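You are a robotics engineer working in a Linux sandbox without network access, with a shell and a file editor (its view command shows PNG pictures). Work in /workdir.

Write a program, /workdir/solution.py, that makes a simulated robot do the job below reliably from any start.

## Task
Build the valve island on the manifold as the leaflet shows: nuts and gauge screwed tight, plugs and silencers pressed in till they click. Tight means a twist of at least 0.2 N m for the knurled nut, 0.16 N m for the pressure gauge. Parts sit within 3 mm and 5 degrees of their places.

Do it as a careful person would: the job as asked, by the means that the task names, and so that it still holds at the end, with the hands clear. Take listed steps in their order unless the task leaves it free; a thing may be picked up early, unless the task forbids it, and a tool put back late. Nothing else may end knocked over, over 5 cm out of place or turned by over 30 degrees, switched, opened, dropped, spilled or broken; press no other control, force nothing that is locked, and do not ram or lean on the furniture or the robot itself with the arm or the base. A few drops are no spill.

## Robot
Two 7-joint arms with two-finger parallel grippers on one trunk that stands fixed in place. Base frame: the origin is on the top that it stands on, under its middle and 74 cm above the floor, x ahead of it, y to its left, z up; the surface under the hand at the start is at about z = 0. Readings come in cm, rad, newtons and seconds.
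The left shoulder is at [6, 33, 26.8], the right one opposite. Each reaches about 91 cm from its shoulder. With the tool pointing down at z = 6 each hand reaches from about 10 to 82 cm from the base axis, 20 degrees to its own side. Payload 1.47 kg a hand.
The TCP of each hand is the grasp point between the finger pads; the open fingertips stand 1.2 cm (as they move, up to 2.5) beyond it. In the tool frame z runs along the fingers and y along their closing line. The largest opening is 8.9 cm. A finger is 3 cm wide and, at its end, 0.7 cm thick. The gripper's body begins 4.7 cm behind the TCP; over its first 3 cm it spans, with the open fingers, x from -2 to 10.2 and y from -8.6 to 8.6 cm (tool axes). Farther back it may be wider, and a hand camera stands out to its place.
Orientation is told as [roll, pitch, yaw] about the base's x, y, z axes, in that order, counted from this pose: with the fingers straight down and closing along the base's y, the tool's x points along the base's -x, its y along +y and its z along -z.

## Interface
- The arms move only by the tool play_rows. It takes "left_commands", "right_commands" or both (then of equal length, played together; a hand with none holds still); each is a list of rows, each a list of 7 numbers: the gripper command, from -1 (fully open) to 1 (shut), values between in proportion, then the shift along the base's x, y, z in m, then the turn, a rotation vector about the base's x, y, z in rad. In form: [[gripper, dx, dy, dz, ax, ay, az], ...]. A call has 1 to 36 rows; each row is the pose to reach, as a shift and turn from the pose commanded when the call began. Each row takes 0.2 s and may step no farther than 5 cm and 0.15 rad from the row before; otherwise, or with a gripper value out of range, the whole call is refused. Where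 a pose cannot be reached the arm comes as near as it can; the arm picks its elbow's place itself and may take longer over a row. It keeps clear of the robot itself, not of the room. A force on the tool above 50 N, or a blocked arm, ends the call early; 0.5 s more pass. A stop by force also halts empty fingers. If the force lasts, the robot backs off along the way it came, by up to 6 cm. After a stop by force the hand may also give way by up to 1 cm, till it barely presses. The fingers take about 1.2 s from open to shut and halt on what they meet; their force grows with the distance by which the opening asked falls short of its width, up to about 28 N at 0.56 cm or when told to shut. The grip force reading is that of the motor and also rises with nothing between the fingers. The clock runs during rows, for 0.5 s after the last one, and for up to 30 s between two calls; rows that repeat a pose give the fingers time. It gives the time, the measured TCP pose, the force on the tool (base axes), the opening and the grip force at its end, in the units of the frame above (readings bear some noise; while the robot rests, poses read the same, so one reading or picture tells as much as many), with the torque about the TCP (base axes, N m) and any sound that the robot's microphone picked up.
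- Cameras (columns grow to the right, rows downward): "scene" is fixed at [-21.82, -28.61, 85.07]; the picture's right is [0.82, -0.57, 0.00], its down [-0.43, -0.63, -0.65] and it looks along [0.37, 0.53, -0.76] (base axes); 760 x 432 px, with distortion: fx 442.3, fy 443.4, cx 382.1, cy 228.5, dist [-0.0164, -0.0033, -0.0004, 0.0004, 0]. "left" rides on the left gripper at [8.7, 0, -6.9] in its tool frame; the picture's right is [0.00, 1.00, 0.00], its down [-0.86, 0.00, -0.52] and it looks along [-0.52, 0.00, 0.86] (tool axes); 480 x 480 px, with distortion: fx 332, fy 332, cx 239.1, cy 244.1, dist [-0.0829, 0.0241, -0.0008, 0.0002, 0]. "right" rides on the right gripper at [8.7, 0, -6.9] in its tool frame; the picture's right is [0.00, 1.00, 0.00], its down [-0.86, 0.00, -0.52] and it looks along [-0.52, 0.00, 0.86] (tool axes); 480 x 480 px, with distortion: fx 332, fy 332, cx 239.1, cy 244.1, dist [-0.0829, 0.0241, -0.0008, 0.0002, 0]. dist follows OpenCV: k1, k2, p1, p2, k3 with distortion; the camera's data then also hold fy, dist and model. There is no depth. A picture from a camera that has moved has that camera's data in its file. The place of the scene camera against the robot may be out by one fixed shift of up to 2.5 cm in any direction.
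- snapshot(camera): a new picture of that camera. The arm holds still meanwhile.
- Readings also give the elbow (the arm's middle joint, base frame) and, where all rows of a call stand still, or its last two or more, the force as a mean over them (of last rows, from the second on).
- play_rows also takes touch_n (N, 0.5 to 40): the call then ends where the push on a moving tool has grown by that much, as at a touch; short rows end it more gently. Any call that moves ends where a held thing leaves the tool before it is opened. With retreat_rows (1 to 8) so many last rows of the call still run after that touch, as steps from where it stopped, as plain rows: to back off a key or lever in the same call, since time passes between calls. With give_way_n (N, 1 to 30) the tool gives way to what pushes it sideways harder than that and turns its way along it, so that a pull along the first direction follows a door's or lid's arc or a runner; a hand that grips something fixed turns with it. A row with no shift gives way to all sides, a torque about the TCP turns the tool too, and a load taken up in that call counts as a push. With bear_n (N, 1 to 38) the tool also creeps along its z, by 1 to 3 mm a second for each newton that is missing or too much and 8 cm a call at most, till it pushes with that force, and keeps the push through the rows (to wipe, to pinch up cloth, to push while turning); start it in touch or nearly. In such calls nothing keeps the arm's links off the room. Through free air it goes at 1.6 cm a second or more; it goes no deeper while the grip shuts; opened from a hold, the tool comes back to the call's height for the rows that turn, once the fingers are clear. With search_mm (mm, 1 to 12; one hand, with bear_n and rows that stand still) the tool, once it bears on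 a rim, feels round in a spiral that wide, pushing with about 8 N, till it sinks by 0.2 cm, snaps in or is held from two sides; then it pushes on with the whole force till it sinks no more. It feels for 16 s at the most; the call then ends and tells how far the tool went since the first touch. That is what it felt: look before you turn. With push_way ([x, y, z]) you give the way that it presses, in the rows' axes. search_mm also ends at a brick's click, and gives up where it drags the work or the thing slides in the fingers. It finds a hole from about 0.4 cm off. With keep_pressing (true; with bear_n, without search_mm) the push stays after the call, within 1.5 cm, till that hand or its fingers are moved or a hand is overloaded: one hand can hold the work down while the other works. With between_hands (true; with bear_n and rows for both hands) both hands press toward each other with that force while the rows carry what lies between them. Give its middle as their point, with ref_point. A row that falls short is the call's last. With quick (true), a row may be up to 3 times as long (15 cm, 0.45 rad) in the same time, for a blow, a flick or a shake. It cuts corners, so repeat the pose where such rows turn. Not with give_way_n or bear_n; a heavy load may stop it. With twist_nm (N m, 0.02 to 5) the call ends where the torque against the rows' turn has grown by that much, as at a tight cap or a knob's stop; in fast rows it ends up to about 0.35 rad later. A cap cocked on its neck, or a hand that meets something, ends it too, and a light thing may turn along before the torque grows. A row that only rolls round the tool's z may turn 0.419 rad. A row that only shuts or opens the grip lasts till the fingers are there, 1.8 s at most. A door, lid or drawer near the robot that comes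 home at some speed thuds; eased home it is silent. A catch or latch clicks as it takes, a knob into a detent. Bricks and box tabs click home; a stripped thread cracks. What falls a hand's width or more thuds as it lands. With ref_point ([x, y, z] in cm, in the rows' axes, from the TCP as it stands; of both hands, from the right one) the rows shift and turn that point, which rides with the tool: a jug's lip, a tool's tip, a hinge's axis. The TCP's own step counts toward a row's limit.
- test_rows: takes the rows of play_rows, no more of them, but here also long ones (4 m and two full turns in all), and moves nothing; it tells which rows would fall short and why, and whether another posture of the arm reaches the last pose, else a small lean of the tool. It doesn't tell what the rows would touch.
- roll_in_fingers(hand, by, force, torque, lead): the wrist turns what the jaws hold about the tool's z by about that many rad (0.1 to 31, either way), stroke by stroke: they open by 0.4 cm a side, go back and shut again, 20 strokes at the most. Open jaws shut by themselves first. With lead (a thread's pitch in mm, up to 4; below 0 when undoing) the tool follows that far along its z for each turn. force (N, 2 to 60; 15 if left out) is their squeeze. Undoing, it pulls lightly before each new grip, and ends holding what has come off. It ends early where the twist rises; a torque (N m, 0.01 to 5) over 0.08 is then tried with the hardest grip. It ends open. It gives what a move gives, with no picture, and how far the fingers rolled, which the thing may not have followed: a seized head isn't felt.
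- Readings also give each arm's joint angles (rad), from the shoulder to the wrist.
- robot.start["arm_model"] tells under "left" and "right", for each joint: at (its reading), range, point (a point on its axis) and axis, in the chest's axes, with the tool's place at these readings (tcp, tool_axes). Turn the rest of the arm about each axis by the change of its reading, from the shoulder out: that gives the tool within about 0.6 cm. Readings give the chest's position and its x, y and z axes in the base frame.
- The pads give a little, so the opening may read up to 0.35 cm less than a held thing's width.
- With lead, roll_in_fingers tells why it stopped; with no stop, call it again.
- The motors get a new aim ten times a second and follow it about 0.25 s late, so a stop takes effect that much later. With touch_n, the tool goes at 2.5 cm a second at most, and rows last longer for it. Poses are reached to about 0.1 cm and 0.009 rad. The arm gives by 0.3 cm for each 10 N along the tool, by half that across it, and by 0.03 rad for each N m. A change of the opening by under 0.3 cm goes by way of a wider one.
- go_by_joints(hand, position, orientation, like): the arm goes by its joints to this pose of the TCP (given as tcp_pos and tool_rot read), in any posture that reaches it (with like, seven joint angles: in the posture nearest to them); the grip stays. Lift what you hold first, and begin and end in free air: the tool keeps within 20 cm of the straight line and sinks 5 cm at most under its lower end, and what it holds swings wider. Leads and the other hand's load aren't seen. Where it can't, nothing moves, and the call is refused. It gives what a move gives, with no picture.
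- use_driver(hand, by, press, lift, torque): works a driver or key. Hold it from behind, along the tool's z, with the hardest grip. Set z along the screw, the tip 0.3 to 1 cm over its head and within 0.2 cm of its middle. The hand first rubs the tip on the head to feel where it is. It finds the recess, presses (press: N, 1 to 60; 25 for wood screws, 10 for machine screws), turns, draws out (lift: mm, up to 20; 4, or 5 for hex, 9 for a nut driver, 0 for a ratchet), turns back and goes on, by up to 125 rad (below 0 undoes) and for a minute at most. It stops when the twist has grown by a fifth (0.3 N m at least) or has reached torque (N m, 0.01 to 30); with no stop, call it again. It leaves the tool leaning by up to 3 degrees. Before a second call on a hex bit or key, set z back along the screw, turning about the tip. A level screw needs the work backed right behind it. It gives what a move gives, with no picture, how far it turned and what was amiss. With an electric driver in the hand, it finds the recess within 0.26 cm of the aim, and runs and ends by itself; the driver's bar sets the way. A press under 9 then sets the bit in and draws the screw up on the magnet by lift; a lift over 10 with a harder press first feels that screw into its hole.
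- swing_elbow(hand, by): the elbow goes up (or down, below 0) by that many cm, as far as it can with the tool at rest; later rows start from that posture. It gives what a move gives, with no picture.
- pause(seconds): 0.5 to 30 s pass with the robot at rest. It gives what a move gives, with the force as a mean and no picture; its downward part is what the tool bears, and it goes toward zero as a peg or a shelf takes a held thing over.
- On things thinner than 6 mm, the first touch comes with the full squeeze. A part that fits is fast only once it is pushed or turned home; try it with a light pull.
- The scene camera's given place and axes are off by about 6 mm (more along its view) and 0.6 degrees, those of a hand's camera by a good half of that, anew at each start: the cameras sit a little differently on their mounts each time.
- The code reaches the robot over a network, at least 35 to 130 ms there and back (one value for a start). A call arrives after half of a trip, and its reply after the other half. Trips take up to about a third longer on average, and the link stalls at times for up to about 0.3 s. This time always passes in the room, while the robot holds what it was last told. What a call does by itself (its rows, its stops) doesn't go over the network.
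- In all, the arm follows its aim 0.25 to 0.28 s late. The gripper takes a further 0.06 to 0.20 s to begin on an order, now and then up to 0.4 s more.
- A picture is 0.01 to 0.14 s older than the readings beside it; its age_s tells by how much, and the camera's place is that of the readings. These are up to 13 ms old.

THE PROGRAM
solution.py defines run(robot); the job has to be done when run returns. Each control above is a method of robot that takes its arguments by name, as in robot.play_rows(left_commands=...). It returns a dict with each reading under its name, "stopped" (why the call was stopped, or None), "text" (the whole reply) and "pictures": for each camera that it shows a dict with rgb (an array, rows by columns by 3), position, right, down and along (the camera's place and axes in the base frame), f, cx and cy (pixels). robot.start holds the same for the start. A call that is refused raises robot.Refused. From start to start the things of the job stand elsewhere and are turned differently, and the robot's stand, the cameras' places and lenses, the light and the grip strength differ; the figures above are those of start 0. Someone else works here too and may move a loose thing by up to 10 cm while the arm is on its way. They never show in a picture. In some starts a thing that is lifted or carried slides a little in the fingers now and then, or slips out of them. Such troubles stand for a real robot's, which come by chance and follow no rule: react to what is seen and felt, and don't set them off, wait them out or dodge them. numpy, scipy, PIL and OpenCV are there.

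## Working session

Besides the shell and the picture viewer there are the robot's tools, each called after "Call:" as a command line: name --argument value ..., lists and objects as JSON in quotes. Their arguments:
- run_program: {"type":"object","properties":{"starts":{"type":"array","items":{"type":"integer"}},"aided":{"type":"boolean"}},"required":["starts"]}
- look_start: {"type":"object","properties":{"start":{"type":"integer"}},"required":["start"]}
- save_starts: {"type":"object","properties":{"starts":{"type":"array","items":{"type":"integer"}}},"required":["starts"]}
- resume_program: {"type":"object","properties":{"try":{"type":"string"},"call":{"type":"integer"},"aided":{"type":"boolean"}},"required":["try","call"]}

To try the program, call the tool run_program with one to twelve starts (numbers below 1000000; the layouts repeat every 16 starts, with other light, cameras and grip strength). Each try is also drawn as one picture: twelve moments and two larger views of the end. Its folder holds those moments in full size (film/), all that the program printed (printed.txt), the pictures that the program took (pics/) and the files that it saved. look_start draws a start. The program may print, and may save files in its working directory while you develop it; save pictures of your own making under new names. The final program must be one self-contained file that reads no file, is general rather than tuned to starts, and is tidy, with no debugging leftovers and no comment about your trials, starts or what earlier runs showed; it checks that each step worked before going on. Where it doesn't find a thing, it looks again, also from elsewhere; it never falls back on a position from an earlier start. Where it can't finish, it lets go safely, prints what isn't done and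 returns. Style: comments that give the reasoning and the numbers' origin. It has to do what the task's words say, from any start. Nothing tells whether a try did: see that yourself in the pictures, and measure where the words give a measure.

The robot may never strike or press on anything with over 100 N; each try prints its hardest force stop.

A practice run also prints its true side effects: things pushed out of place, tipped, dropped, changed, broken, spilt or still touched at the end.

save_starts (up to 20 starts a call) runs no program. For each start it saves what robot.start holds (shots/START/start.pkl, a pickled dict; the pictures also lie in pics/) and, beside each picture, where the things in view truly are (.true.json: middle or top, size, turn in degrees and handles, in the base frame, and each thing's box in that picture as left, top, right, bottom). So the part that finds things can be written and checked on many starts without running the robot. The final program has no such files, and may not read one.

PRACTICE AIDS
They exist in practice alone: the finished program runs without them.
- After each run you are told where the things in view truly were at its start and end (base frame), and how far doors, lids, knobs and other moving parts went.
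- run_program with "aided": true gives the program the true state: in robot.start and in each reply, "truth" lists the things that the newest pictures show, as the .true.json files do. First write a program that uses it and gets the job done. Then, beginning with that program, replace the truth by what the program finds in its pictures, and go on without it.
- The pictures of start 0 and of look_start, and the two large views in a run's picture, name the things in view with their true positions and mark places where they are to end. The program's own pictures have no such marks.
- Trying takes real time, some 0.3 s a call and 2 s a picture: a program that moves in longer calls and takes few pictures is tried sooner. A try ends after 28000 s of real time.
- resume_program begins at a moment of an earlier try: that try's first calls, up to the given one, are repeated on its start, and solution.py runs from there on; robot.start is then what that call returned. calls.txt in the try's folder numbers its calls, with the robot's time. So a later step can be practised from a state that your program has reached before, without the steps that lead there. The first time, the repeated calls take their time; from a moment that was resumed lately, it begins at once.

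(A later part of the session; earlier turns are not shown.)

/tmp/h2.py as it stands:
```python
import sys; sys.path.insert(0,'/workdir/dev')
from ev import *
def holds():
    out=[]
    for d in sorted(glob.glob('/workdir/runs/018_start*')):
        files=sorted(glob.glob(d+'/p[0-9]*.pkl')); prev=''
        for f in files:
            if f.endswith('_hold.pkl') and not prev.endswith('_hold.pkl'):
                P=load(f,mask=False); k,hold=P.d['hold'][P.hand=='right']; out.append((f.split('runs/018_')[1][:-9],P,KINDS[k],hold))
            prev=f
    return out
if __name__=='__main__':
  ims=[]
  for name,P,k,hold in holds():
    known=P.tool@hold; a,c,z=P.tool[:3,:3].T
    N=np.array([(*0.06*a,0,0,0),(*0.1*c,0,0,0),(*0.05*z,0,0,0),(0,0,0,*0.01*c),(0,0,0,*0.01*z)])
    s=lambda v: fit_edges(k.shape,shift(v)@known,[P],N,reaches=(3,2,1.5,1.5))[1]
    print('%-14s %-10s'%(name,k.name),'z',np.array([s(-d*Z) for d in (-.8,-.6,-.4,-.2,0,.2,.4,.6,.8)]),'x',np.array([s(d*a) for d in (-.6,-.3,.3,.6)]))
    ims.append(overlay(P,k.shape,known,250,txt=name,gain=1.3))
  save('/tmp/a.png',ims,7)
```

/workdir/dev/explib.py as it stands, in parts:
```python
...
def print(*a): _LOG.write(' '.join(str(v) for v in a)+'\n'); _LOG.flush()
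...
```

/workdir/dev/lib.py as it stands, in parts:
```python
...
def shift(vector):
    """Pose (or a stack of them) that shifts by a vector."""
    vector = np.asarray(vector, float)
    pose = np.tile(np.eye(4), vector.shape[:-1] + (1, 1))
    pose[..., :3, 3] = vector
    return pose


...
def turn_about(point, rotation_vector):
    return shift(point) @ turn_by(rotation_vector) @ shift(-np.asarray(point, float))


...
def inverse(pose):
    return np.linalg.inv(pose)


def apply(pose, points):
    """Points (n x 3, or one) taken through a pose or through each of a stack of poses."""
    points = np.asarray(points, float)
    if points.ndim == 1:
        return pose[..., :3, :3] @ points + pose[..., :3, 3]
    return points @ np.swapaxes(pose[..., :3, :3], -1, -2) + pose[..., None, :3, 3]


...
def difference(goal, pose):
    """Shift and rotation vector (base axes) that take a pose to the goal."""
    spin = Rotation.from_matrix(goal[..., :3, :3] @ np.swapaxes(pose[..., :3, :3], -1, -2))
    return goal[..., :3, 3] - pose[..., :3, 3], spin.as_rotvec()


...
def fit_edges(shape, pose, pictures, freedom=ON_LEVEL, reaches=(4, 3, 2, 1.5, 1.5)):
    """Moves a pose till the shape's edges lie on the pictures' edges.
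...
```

View /tmp/a.png

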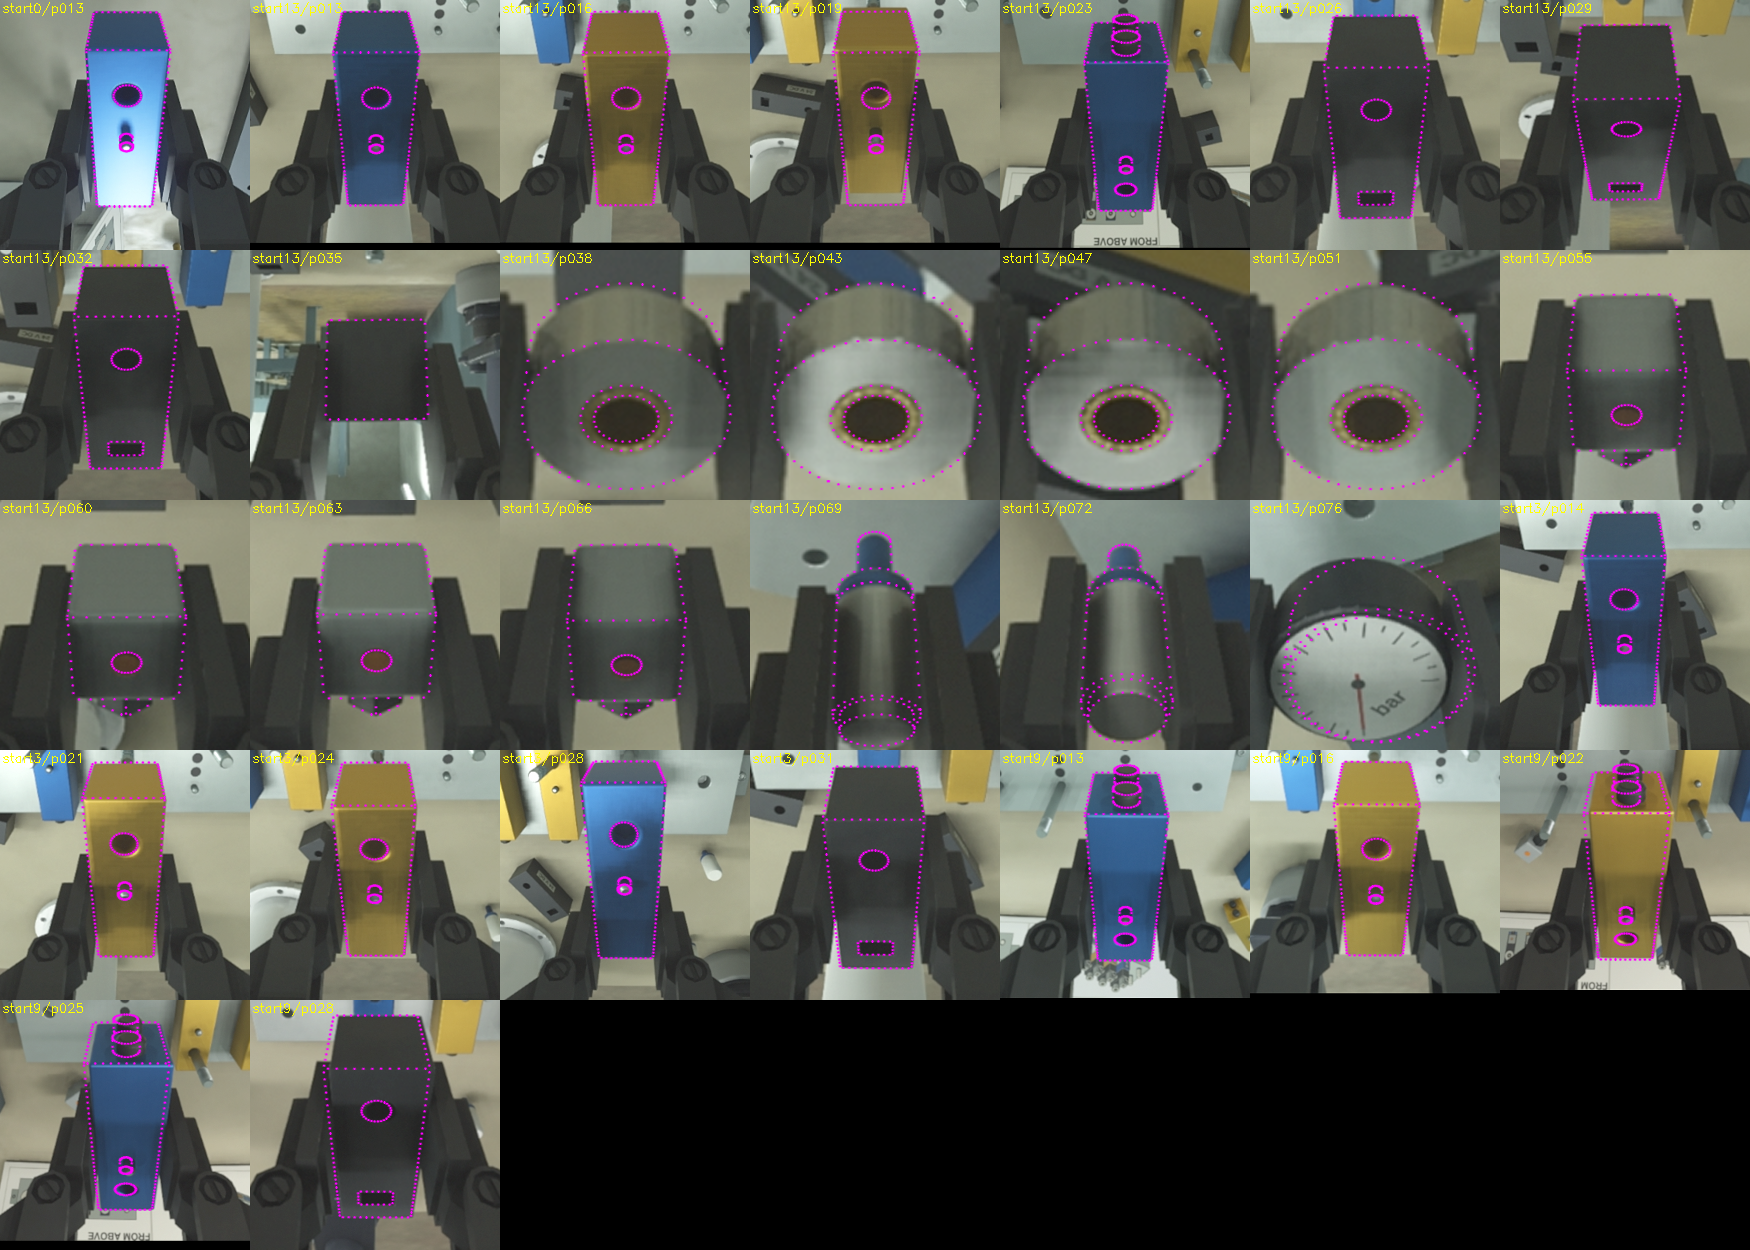

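```bash
cd /workdir; awk '$1>400 && $1<470' runs/018_start13/log.txt | cut -c1-235 | head -70; grep -h "upright\|twists\|pressed" runs/018_start13/log.txt | cut -c1-220 | awk 'NR%5==0 || /twists|pressed/'
```

```text
 402.2      l go dq 0.00 [33.51, 32.32, 17.73] err [ 0.05 -0.09  0.01] F [-0.6, -0.5, -0.4] Tz -0.01 op 2.60 27.70 q3,7 0.00 0.03  
 402.2    picture 38 left hold
 402.2    hold nut support 0.85 change [-0.21 -0.    0.09] [ 0.   -0.04  0.  ] TRUTH off [-0.04  0.03  0.01] dyaw 97.9 tilt 0.2/0 TRUTH off [-0.21  0.03 -0.08] dyaw 97.9 tilt 2.1/0
 402.2    plan nut [ 31.21 -10.39   2.8 ] tilt 0 sharp 17 direct left cost 0.0 w2.5 0.0 at [33.54 32.41 12.02] lean 2 open 3.3 q [ 0.02 -0.69  0.    2.79 -0.    1.01  0.02]
 403.5      l go dq 0.00 [33.44, 32.31, 17.81] err [ 0.04 -0.1  -0.01] F [0.5, 0.2, -0.3] Tz 0.01 op 2.60 28.30 q3,7 0.00 0.02  
 403.5    picture 39 left hold
 403.5    hold nut support 0.86 change [-0.08 -0.    0.14] [-0.    0.01  0.  ] TRUTH off [-0.19  0.01 -0.11] dyaw 97.9 tilt 0.0/2 TRUTH off [-0.27  0.01 -0.25] dyaw 97.9 tilt 0.7/2
 403.5    plan nut [ 31.21 -10.39   2.8 ] tilt 0 sharp 17 direct left cost 0.0 w2.5 0.0 at [33.65 32.41 12.16] lean 1 open 3.3 q [ 0.02 -0.67  0.    2.77 -0.    1.02  0.02]
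 403.5    picture 40 left hold
 403.5    hold nut support 0.85 change [-0.01  0.    0.01] [-0. -0.  0.] TRUTH off [-0.27  0.01 -0.25] dyaw 97.9 tilt 0.7/2 TRUTH off [-0.28  0.01 -0.26] dyaw 97.9 tilt 0.7/2
 407.1      l rows9 {'touch_n': 8} [33.63, 32.38, 13.68] err [-0.02 -0.03 -0.03] F [-0.9, -0.2, 0.4] Tz 0.01 op 2.60 27.50 q3,7 0.00 0.03  
 409.1      l rows11 {'touch_n': 4} [33.6, 32.42, 13.23] err [-0.05  0.01  0.  ] F [-0.1, 0.4, 0.8] Tz -0.02 op 2.60 27.90 q3,7 0.00 0.03 stopped in row 7 (left hand): the force on the tool changed by as much as was asked; the commande
 409.1       height 1.07 
 409.9      l rows1  [33.58, 32.42, 13.69] err [-0.07  0.01 -0.02] F [-0.1, 0.3, -0.4] Tz -0.01 op 2.60 27.90 q3,7 0.00 0.03  
 410.6      l rows1 {'touch_n': 8} [33.84, 32.38, 13.72] err [-0.01 -0.03  0.01] F [0.3, 1.0, 0.4] Tz -0.01 op 2.60 27.70 q3,7 0.00 0.03  
 412.5      l rows11 {'touch_n': 4} [33.84, 32.41, 13.21] err [-0.01 -0.    0.  ] F [0.0, 0.1, 0.7] Tz 0.02 op 2.60 27.80 q3,7 0.00 0.03 stopped in row 7 (left hand): the force on the tool changed by as much as was asked; the commanded
 412.5       height 1.05 
 413.3      l rows1  [33.89, 32.41, 13.75] err [ 0.04 -0.    0.04] F [-0.2, -0.5, 0.2] Tz 0.01 op 2.60 28.50 q3,7 -0.00 0.02  
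 414.1      l rows1 {'touch_n': 8} [33.82, 32.6, 13.7] err [ 0.07  0.02 -0.01] F [0.3, 0.5, 0.1] Tz -0.01 op 2.60 27.60 q3,7 -0.01 0.02  
 415.1      l rows2  [33.67, 32.59, 13.66] err [-0.04  0.02 -0.05] F [0.1, -1.3, -0.1] Tz -0.02 op 2.60 27.60 q3,7 -0.01 0.02  
 416.1      l rows2  [33.71, 32.55, 13.69] err [-0.06 -0.02 -0.05] F [0.9, 0.8, -0.5] Tz 0.00 op 2.60 28.60 q3,7 0.00 0.02  
 418.0      l rows11 {'touch_n': 4} [33.78, 32.6, 13.22] err [0.01 0.03 0.  ] F [-0.1, 0.1, 0.6] Tz 0.01 op 2.60 28.10 q3,7 -0.00 0.02 stopped in row 7 (left hand): the force on the tool changed by as much as was asked; the commanded p
 418.0       height 1.06 
 418.8      l rows1  [33.77, 32.6, 13.71] err [0.   0.03 0.  ] F [-1.0, 0.4, -0.7] Tz 0.01 op 2.60 28.40 q3,7 -0.00 0.02  
 419.5      l rows1 {'touch_n': 8} [33.59, 32.6, 13.71] err [0.04 0.02 0.  ] F [0.0, 0.2, -0.2] Tz -0.04 op 2.60 28.20 q3,7 -0.01 0.02  
 421.6      l rows11 {'touch_n': 4} [33.61, 32.64, 13.21] err [0.06 0.06 0.  ] F [0.3, -0.4, 1.0] Tz -0.02 op 2.60 28.10 q3,7 -0.01 0.02 stopped in row 8 (left hand): the force on the tool changed by as much as was asked; the commanded
 421.6       height 1.06 
 422.4      l rows1  [33.49, 32.58, 13.68] err [-0.06 -0.   -0.02] F [-0.6, -0.3, -0.7] Tz -0.02 op 2.60 28.20 q3,7 -0.01 0.02  
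 423.2      l rows1 {'touch_n': 8} [33.52, 32.43, 13.67] err [ 0.07  0.02 -0.04] F [-1.1, -0.3, -1.0] Tz -0.03 op 2.60 28.10 q3,7 -0.00 0.02  
 424.2      l rows2  [33.41, 32.43, 13.71] err [ 0.    0.03 -0.02] F [-0.2, 0.7, -0.4] Tz -0.01 op 2.60 27.10 q3,7 -0.00 0.02  
 427.0      l rows11 {'touch_n': 4} [33.4, 32.41, 12.67] err [-0.01  0.01  0.  ] F [-0.6, 0.0, 0.1] Tz -0.03 op 2.60 28.00 q3,7 -0.00 0.02 stopped in row 11 (left hand): the force on the tool changed by as much as was asked; the comman
 427.0       height 0.52 
 430.0      l rows12 {'twist_nm': 0.2} [33.4, 32.41, 12.64] err [ 0.01 -0.    0.07] F [-0.3, 0.3, 0.3] Tz 0.00 op 2.60 28.00 q3,7 -0.34 -1.33  
 431.4      l rows2  [33.38, 32.42, 12.54] err [-0.01  0.01 -0.03] F [-0.3, 0.3, 0.3] Tz 0.00 op 3.27 0.00 q3,7 -0.34 -1.33  
 432.4      l rows2  [33.38, 32.45, 14.01] err [-0.01  0.04  0.05] F [-0.1, -0.8, -0.7] Tz 0.04 op 3.27 0.00 q3,7 -0.33 -1.33  
 433.4      l rows2  [33.35, 32.28, 18.02] err [-0.07  0.02  0.07] F [-0.1, -0.4, 0.6] Tz -0.03 op 3.27 0.10 q3,7 -0.29 -1.32  
 433.4    upright left cost 2.01 span 16 [ 0.02 -0.67  0.    2.73 -0.    1.08  1.4 ]
 437.4      l go dq 0.02 [33.4, 32.44, 19.1] err [-0.01  0.03  0.05] F [1.0, -1.0, 1.1] Tz 0.00 op 3.27 0.10 q3,7 0.02 1.38  
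 438.9      l rows2  [33.41, 32.44, 19.1] err [0.   0.03 0.05] F [-1.3, 0.2, -0.8] Tz -0.03 op 3.36 0.00 q3,7 0.02 1.38  
 442.5      l rows15 {'touch_n': 6} [33.45, 32.4, 11.57] err [ 0.04 -0.01  0.02] F [0.0, 0.7, 0.2] Tz -0.03 op 3.36 0.00 q3,7 0.03 1.38  
 444.1      l rows2  [33.4, 32.4, 11.56] err [-0.01 -0.01  0.01] F [-1.5, 0.0, -0.2] Tz 0.00 op 2.56 28.00 q3,7 0.03 1.38  
 446.7      l rows10 {'twist_nm': 0.13} [33.39, 32.41, 11.51] err [-0.02 -0.    0.05] F [0.2, 0.5, -0.7] Tz -0.01 op 2.56 27.80 q3,7 -0.60 -1.37  
 448.1      l rows2  [33.39, 32.41, 11.51] err [-0.02 -0.    0.05] F [0.3, 0.0, 0.3] Tz 0.02 op 3.44 0.10 q3,7 -0.60 -1.37  
 449.2      l rows3  [33.38, 32.47, 15.1] err [-0.03  0.06  0.05] F [0.1, -1.2, 0.6] Tz -0.02 op 3.44 0.10 q3,7 -0.54 -1.37  
 450.2      l rows2  [33.4, 32.45, 19.02] err [-0.01  0.04 -0.03] F [-0.2, 0.2, -0.7] Tz 0.00 op 3.44 0.10 q3,7 -0.51 -1.36  
 450.2    upright left cost 2.06 span 16 [ 0.02 -0.67  0.    2.73 -0.    1.08  1.4 ]
 454.3      l go dq 0.03 [33.35, 32.42, 19.05] err [-0.06  0.01 -0.  ] F [0.8, 0.2, 0.2] Tz 0.02 op 3.44 0.10 q3,7 0.03 1.38  
 457.9      l rows15 {'touch_n': 6} [33.44, 32.43, 11.57] err [0.03 0.02 0.02] F [0.3, 0.0, -0.6] Tz -0.02 op 3.44 0.00 q3,7 0.04 1.38  
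 459.7      l rows2  [33.4, 32.44, 11.57] err [-0.01  0.03  0.02] F [-0.7, 0.6, 0.1] Tz 0.01 op 2.56 27.90 q3,7 0.04 1.38  
 462.3      l rows10 {'twist_nm': 0.13} [33.37, 32.39, 11.46] err [-0.04 -0.02 -0.  ] F [0.3, 0.4, 0.2] Tz 0.04 op 2.56 27.80 q3,7 -0.59 -1.37  
 463.7      l rows2  [33.37, 32.39, 11.46] err [-0.04 -0.02 -0.  ] F [0.6, -1.0, -0.7] Tz 0.01 op 3.42 0.00 q3,7 -0.59 -1.37  
 464.9      l rows3  [33.37, 32.38, 15.13] err [-0.04 -0.03  0.08] F [0.2, 0.0, -0.2] Tz -0.04 op 3.42 0.10 q3,7 -0.56 -1.36  
 465.8      l rows2  [33.36, 32.45, 19.02] err [-0.05  0.04 -0.03] F [0.6, 0.5, -0.6] Tz 0.02 op 3.42 0.00 q3,7 -0.51 -1.36  
 465.8    upright left cost 2.06 span 16 [ 0.02 -0.67  0.    2.73 -0.    1.08  1.4 ]
 469.9      l go dq 0.02 [33.4, 32.41, 19.04] err [-0.01 -0.   -0.01] F [0.3, 0.4, 0.0] Tz 0.02 op 3.42 0.00 q3,7 0.02 1.38  
 497.2    upright left cost 2.06 span 16 [ 0.02 -0.67  0.    2.73 -0.    1.08  1.4 ]
 579.4    upright left cost 2.05 span 16 [ 0.02 -0.67  0.    2.73 -0.    1.08  1.4 ]
 628.2    twists [0.19 0.23 0.22 0.24 0.33 0.3 ] most 0.32 turned 2.38
 688.8    upright left cost 2.05 span 16 [ 0.22 -0.64  0.    2.71 -0.    1.07  1.4 ]
 765.6    upright left cost 2.06 span 16 [ 0.22 -0.64  0.    2.71 -0.    1.07  1.4 ]
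 845.3    upright left cost 2.06 span 16 [ 0.22 -0.64  0.    2.71 -0.    1.07  1.4 ]
 863.7    twists [0.17 0.16 0.3  0.22 0.22 0.43] most 0.33 turned 2.25
 954.1    upright left cost 2.06 span 16 [ 0.41 -0.56  0.    2.66 -0.    1.04  1.39]
1031.4    upright left cost 2.05 span 16 [ 0.41 -0.56  0.    2.66 -0.    1.04  1.39]
1097.7    twists [0.15 0.28 0.3  0.29 0.39] most 0.34 turned 2.75
1135.8    upright left cost 2.10 span 16 [ 0.57 -0.46  0.    2.59 -0.    1.01  1.35]
1217.2    upright left cost 2.04 span 16 [ 0.57 -0.46  0.    2.59 -0.    1.01  1.35]
1297.4    upright left cost 2.04 span 16 [ 0.57 -0.46  0.    2.59 -0.    1.01  1.35]
1329.6    twists [0.22 0.22 0.25 0.37] most 0.31 turned 2.73
1371.8    pressed plug of station 1 -0.02
1430.3    upright left cost 0.03 span 0 [ 0.48 -0.77  0.    2.73 -0.    1.18  0.48]
1440.2    pressed plug of station 3 -0.01
1481.1    pressed plug of station 4 0.00
1765.0    twists [0.21 0.21 0.22 0.32] most 0.27 turned 24.76
```

```bash
cd /workdir; export OMP_NUM_THREADS=1 OPENBLAS_NUM_THREADS=1; cat > /tmp/h3.py <<'E'
import sys; sys.path.insert(0,'/workdir/dev'); sys.path.insert(0,'/tmp')
from ev import *
from h2 import holds
def fit_held(picture, shape, pose, loose=1.0):
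    across, closing, along = picture.tool[:3, :3].T
    freedom = np.array([(*0.06 * loose * across, 0, 0, 0), (*0.05 * loose * along, 0, 0, 0), (*0.1 * closing, 0, 0, 0),
                        (0, 0, 0, *0.01 * loose * closing), (0, 0, 0, *0.01 * along)])
    return fit_edges(shape, pose, [picture], freedom, reaches=(3, 2, 1.5, 1.5))
def find_hold(picture, shape, known):
    closing = picture.tool[:3, 1]; pads = picture.tool[:3, 3]
    best = null = fit_held(picture, shape, known)[1]; found = known; sup = null
    best += 0.08
    aside = np.cross(closing, Z)
    slips = sorted(itertools.product(np.arange(-0.25, 1.6, 0.25), np.arange(-3, 4) * 0.3, np.arange(-3, 4) * 0.3 / shape.radius),
                   key=lambda s: doubt(*s, shape))
    n=0
    for drop, side, tip in slips:
        d = doubt(drop, side, tip, shape)
        if 0.8 - d < best: break
        guess = shift(side * aside - drop * Z) @ turn_about(pads, tip * closing) @ known
        pose, support = fit_held(picture, shape, guess); n+=1
        if support - d > best and support > 0.5: best, found, sup = support - d, pose, support
    if found is not known:
        found, sup = fit_held(picture, shape, found, 1.5)
    return found, sup, null, n
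def doubt(drop, side, tip, shape):
    return 0.03 * abs(drop) + 0.1*(drop<0) + 0.2 * abs(side) + 0.12 * abs(tip) * shape.radius
rng=np.random.default_rng(0)
for name,P,k,hold in holds():
    true=P.tool@hold; c=P.tool[:3,1]; out=[]
    t0=time.time()
    for drop,side,tip in ((0,0,0),(0.3,0,0),(0.45,0,0.04),(0.9,0,-0.1),(0.3,0.5,0),(0.2,-0.4,0.08)):
        known=inverse(shift(side*np.cross(c,Z)-drop*Z)@turn_about(P.tool[:3,3],tip*c))@true
        f,sup,null,n=find_hold(P,k.shape,known)
        tipp=(2.3,0,0) if k.shape.radius>3.5 else (0,0,0)
        e=apply(f,tipp)-apply(true,tipp)
        out.append('%s%.2f x%+.2f z%+.2f t%+.0f'%('*' if f is not known else ' ',sup,e@np.cross(c,Z),e[2],np.degrees(difference(f,true)[1]@c)))
    print('%-13s %-6s'%(name,k.name[:6]),' | '.join(out),'%.1fs'%(time.time()-t0))
E
python /tmp/h3.py
```

```text
start0/p013   blue v  0.71 x+0.00 z+0.00 t+0 | *0.71 x-0.04 z+0.04 t+1 | *0.67 x+0.14 z-0.31 t-3 | *0.72 x-0.04 z+0.05 t+1 | *0.71 x-0.04 z+0.05 t+1 | *0.69 x+0.30 z-0.31 t-1 3.6s
start13/p013  blue v  0.67 x+0.00 z+0.00 t+0 | *0.70 x-0.07 z+0.10 t+1 | *0.70 x-0.07 z+0.10 t+1 | *0.70 x-0.07 z+0.10 t+1 | *0.70 x-0.07 z+0.10 t+1 | *0.70 x-0.07 z+0.10 t+1 3.9s
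start13/p016  gold v  0.70 x+0.00 z+0.00 t+0 |  0.66 x+0.00 z+0.30 t+0 | *0.72 x+0.01 z+0.04 t+1 | *0.72 x+0.01 z+0.04 t+1 | *0.67 x-0.01 z+0.11 t+1 | *0.72 x+0.01 z+0.04 t+1 4.5s
start13/p019  gold v *0.71 x-0.08 z-0.29 t+3 | *0.70 x-0.08 z-0.29 t+3 | *0.71 x-0.08 z-0.29 t+3 | *0.71 x-0.08 z-0.29 t+3 | *0.64 x-0.00 z-0.40 t+0 | *0.71 x-0.08 z-0.29 t+3 6.4s
start13/p023  blue v  0.75 x+0.00 z+0.00 t+0 | *0.76 x+0.00 z-0.02 t+0 | *0.76 x+0.00 z-0.02 t+0 | *0.75 x-0.05 z+0.01 t+1 | *0.75 x-0.04 z+0.01 t+1 | *0.76 x+0.00 z-0.02 t+0 3.0s
start13/p026  coil    0.75 x+0.00 z+0.00 t+0 | *0.76 x+0.03 z+0.03 t+0 | *0.76 x+0.03 z+0.03 t+0 | *0.76 x+0.03 z+0.03 t+0 | *0.76 x+0.02 z+0.03 t+0 | *0.76 x+0.03 z+0.03 t+0 1.3s
start13/p029  coil    0.76 x+0.00 z+0.00 t+0 | *0.75 x-0.01 z+0.05 t+0 | *0.75 x-0.01 z+0.04 t+0 | *0.75 x-0.01 z+0.05 t+0 | *0.75 x-0.01 z+0.05 t+0 | *0.75 x-0.01 z+0.04 t+0 1.3s
start13/p032  coil    0.73 x+0.00 z+0.00 t+0 | *0.73 x+0.05 z+0.03 t+0 | *0.73 x+0.05 z+0.03 t+0 | *0.73 x+0.05 z+0.03 t+0 | *0.73 x+0.04 z+0.03 t+0 | *0.73 x+0.05 z+0.03 t+0 2.8s
start13/p035  coil    0.86 x+0.00 z+0.00 t+0 | *0.86 x-0.03 z+0.04 t+0 | *0.86 x+0.01 z+0.08 t-2 | *0.78 x-0.24 z-0.09 t+6 | *0.88 x-0.08 z+0.04 t-0 | *0.83 x+0.00 z+0.12 t-3 0.6s
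start13/p038  nut     0.64 x+0.00 z+0.00 t+0 | *0.75 x+0.28 z-0.22 t-1 | *0.70 x+0.20 z-0.09 t-2 | *0.63 x+0.27 z-0.09 t-5 | *0.77 x+0.24 z-0.19 t-1 | *0.71 x+0.30 z-0.16 t-3 5.5s
start13/p043  nut     0.68 x+0.00 z+0.00 t+0 | *0.71 x+0.25 z-0.22 t-2 | *0.72 x+0.16 z-0.06 t-3 | *0.72 x+0.23 z-0.10 t-4 | *0.60 x-0.06 z+0.09 t-0 | *0.71 x+0.28 z-0.15 t-4 4.4s
start13/p047  nut     0.73 x+0.00 z+0.00 t+0 | *0.77 x+0.05 z-0.01 t-0 | *0.83 x+0.17 z-0.10 t-2 | *0.71 x+0.23 z-0.09 t-4 | *0.83 x+0.10 z-0.06 t-1 | *0.76 x+0.29 z-0.21 t-3 3.6s
start13/p051  nut     0.72 x+0.00 z+0.00 t+0 | *0.82 x+0.17 z-0.15 t-1 | *0.76 x+0.17 z-0.09 t-2 | *0.72 x+0.23 z-0.10 t-4 | *0.82 x+0.18 z-0.17 t-1 | *0.76 x+0.27 z-0.16 t-4 3.1s
start13/p055  plug    0.58 x+0.00 z+0.00 t+0 | *0.56 x-0.01 z+0.05 t-0 | *0.61 x+0.02 z+0.02 t-0 | *0.62 x+0.02 z+0.03 t-0 | *0.60 x+0.00 z+0.04 t-0 | *0.59 x+0.14 z-0.19 t+1 9.0s
start13/p060  plug    0.76 x+0.00 z+0.00 t+0 | *0.76 x-0.03 z+0.06 t-0 | *0.76 x-0.02 z+0.05 t-1 | *0.71 x-0.07 z-0.08 t+4 | *0.74 x-0.01 z+0.04 t-0 | *0.68 x-0.09 z-0.04 t+4 4.1s
start13/p063  plug    0.71 x+0.00 z+0.00 t+0 | *0.72 x-0.07 z+0.04 t+0 | *0.70 x+0.07 z-0.08 t-2 | *0.65 x+0.07 z-0.09 t-2 | *0.69 x-0.08 z+0.05 t+0 | *0.69 x-0.08 z+0.05 t+0 5.6s
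start13/p066  plug    0.59 x+0.00 z+0.00 t+0 | *0.58 x-0.01 z+0.06 t-0 | *0.66 x+0.09 z-0.01 t-1 | *0.65 x+0.07 z-0.00 t-1 | *0.60 x+0.02 z+0.04 t-0 | *0.64 x+0.08 z-0.11 t+1 7.5s
start13/p069  silenc  0.57 x+0.00 z+0.00 t+0 | *0.59 x+0.04 z+0.04 t+0 |  0.42 x+0.17 z+0.47 t-2 | *0.59 x+0.02 z+0.08 t-0 | *0.58 x+0.05 z+0.04 t+0 | *0.49 x+0.22 z+0.15 t+4 12.1s
start13/p072  silenc  0.59 x+0.00 z+0.00 t+0 | *0.67 x+0.14 z-0.20 t+1 | *0.66 x+0.13 z-0.06 t-1 | *0.65 x+0.13 z-0.08 t-1 |  0.46 x-0.50 z+0.30 t+0 | *0.67 x+0.13 z-0.19 t+1 7.1s
start13/p076  gauge   0.25 x+0.00 z+0.00 t+0 |  0.20 x+0.00 z+0.30 t+0 |  0.19 x+0.15 z+0.45 t-2 |  0.16 x-0.34 z+0.92 t+6 |  0.19 x-0.50 z+0.30 t+0 |  0.18 x+0.72 z+0.25 t-5 15.5s
start3/p014   blue v  0.77 x+0.00 z+0.00 t+0 | *0.77 x+0.04 z-0.02 t+0 | *0.77 x+0.04 z-0.01 t+0 | *0.77 x+0.04 z-0.01 t+0 | *0.77 x+0.04 z-0.01 t+0 | *0.77 x+0.04 z-0.02 t+0 1.7s
start3/p021   gold v  0.81 x+0.00 z+0.00 t+0 | *0.79 x+0.04 z+0.02 t+0 | *0.78 x+0.04 z+0.01 t+0 | *0.79 x+0.04 z+0.01 t+0 | *0.81 x+0.04 z+0.02 t+0 | *0.79 x+0.04 z+0.02 t+0 1.6s
start3/p024   gold v  0.74 x+0.00 z+0.00 t+0 | *0.73 x+0.04 z+0.03 t+0 | *0.71 x+0.03 z+0.09 t-0 | *0.72 x-0.01 z+0.12 t+1 | *0.72 x-0.01 z+0.11 t+1 | *0.73 x+0.04 z+0.03 t+0 4.8s
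start3/p028   blue v  0.74 x+0.00 z+0.00 t+0 | *0.76 x+0.04 z-0.00 t-1 | *0.76 x+0.04 z-0.00 t-1 | *0.76 x+0.04 z-0.00 t-1 | *0.76 x+0.04 z-0.01 t-1 | *0.72 x+0.07 z-0.02 t+1 3.5s
start3/p031   coil    0.77 x+0.00 z+0.00 t+0 | *0.83 x+0.02 z+0.03 t+1 | *0.83 x+0.01 z+0.03 t+1 | *0.83 x+0.01 z+0.03 t+1 | *0.76 x+0.08 z-0.07 t-0 | *0.83 x+0.03 z+0.02 t+0 0.9s
start9/p013   blue v  0.71 x+0.00 z+0.00 t+0 | *0.74 x+0.03 z-0.01 t+1 | *0.74 x+0.03 z-0.01 t+1 | *0.74 x+0.03 z-0.01 t+1 | *0.75 x+0.03 z-0.02 t+1 | *0.75 x+0.03 z-0.02 t+1 3.8s
start9/p016   gold v  0.67 x+0.00 z+0.00 t+0 | *0.74 x-0.08 z+0.13 t+1 | *0.74 x-0.08 z+0.13 t+1 | *0.74 x-0.08 z+0.13 t+1 | *0.73 x-0.08 z+0.13 t+1 | *0.66 x-0.01 z+0.00 t+0 3.6s
start9/p022   gold v  0.70 x+0.00 z+0.00 t+0 | *0.70 x-0.04 z-0.05 t+1 | *0.70 x-0.04 z-0.05 t+1 | *0.70 x-0.04 z-0.05 t+1 |  0.35 x-0.50 z+0.30 t+0 | *0.70 x-0.04 z-0.05 t+1 13.1s
start9/p025   blue v  0.45 x+0.00 z+0.00 t+0 |  0.36 x+0.00 z+0.30 t+0 |  0.30 x+0.11 z+0.55 t-2 |  0.22 x-0.24 z+0.68 t+6 | *0.73 x+0.03 z-0.02 t+1 | *0.72 x+0.09 z-0.05 t+0 18.2s
start9/p028   coil    0.69 x+0.00 z+0.00 t+0 | *0.70 x+0.03 z-0.01 t-0 | *0.70 x+0.03 z-0.01 t-0 | *0.70 x+0.02 z-0.00 t-0 | *0.71 x+0.03 z-0.01 t-0 | *0.71 x+0.03 z-0.01 t-0 5.2s
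```

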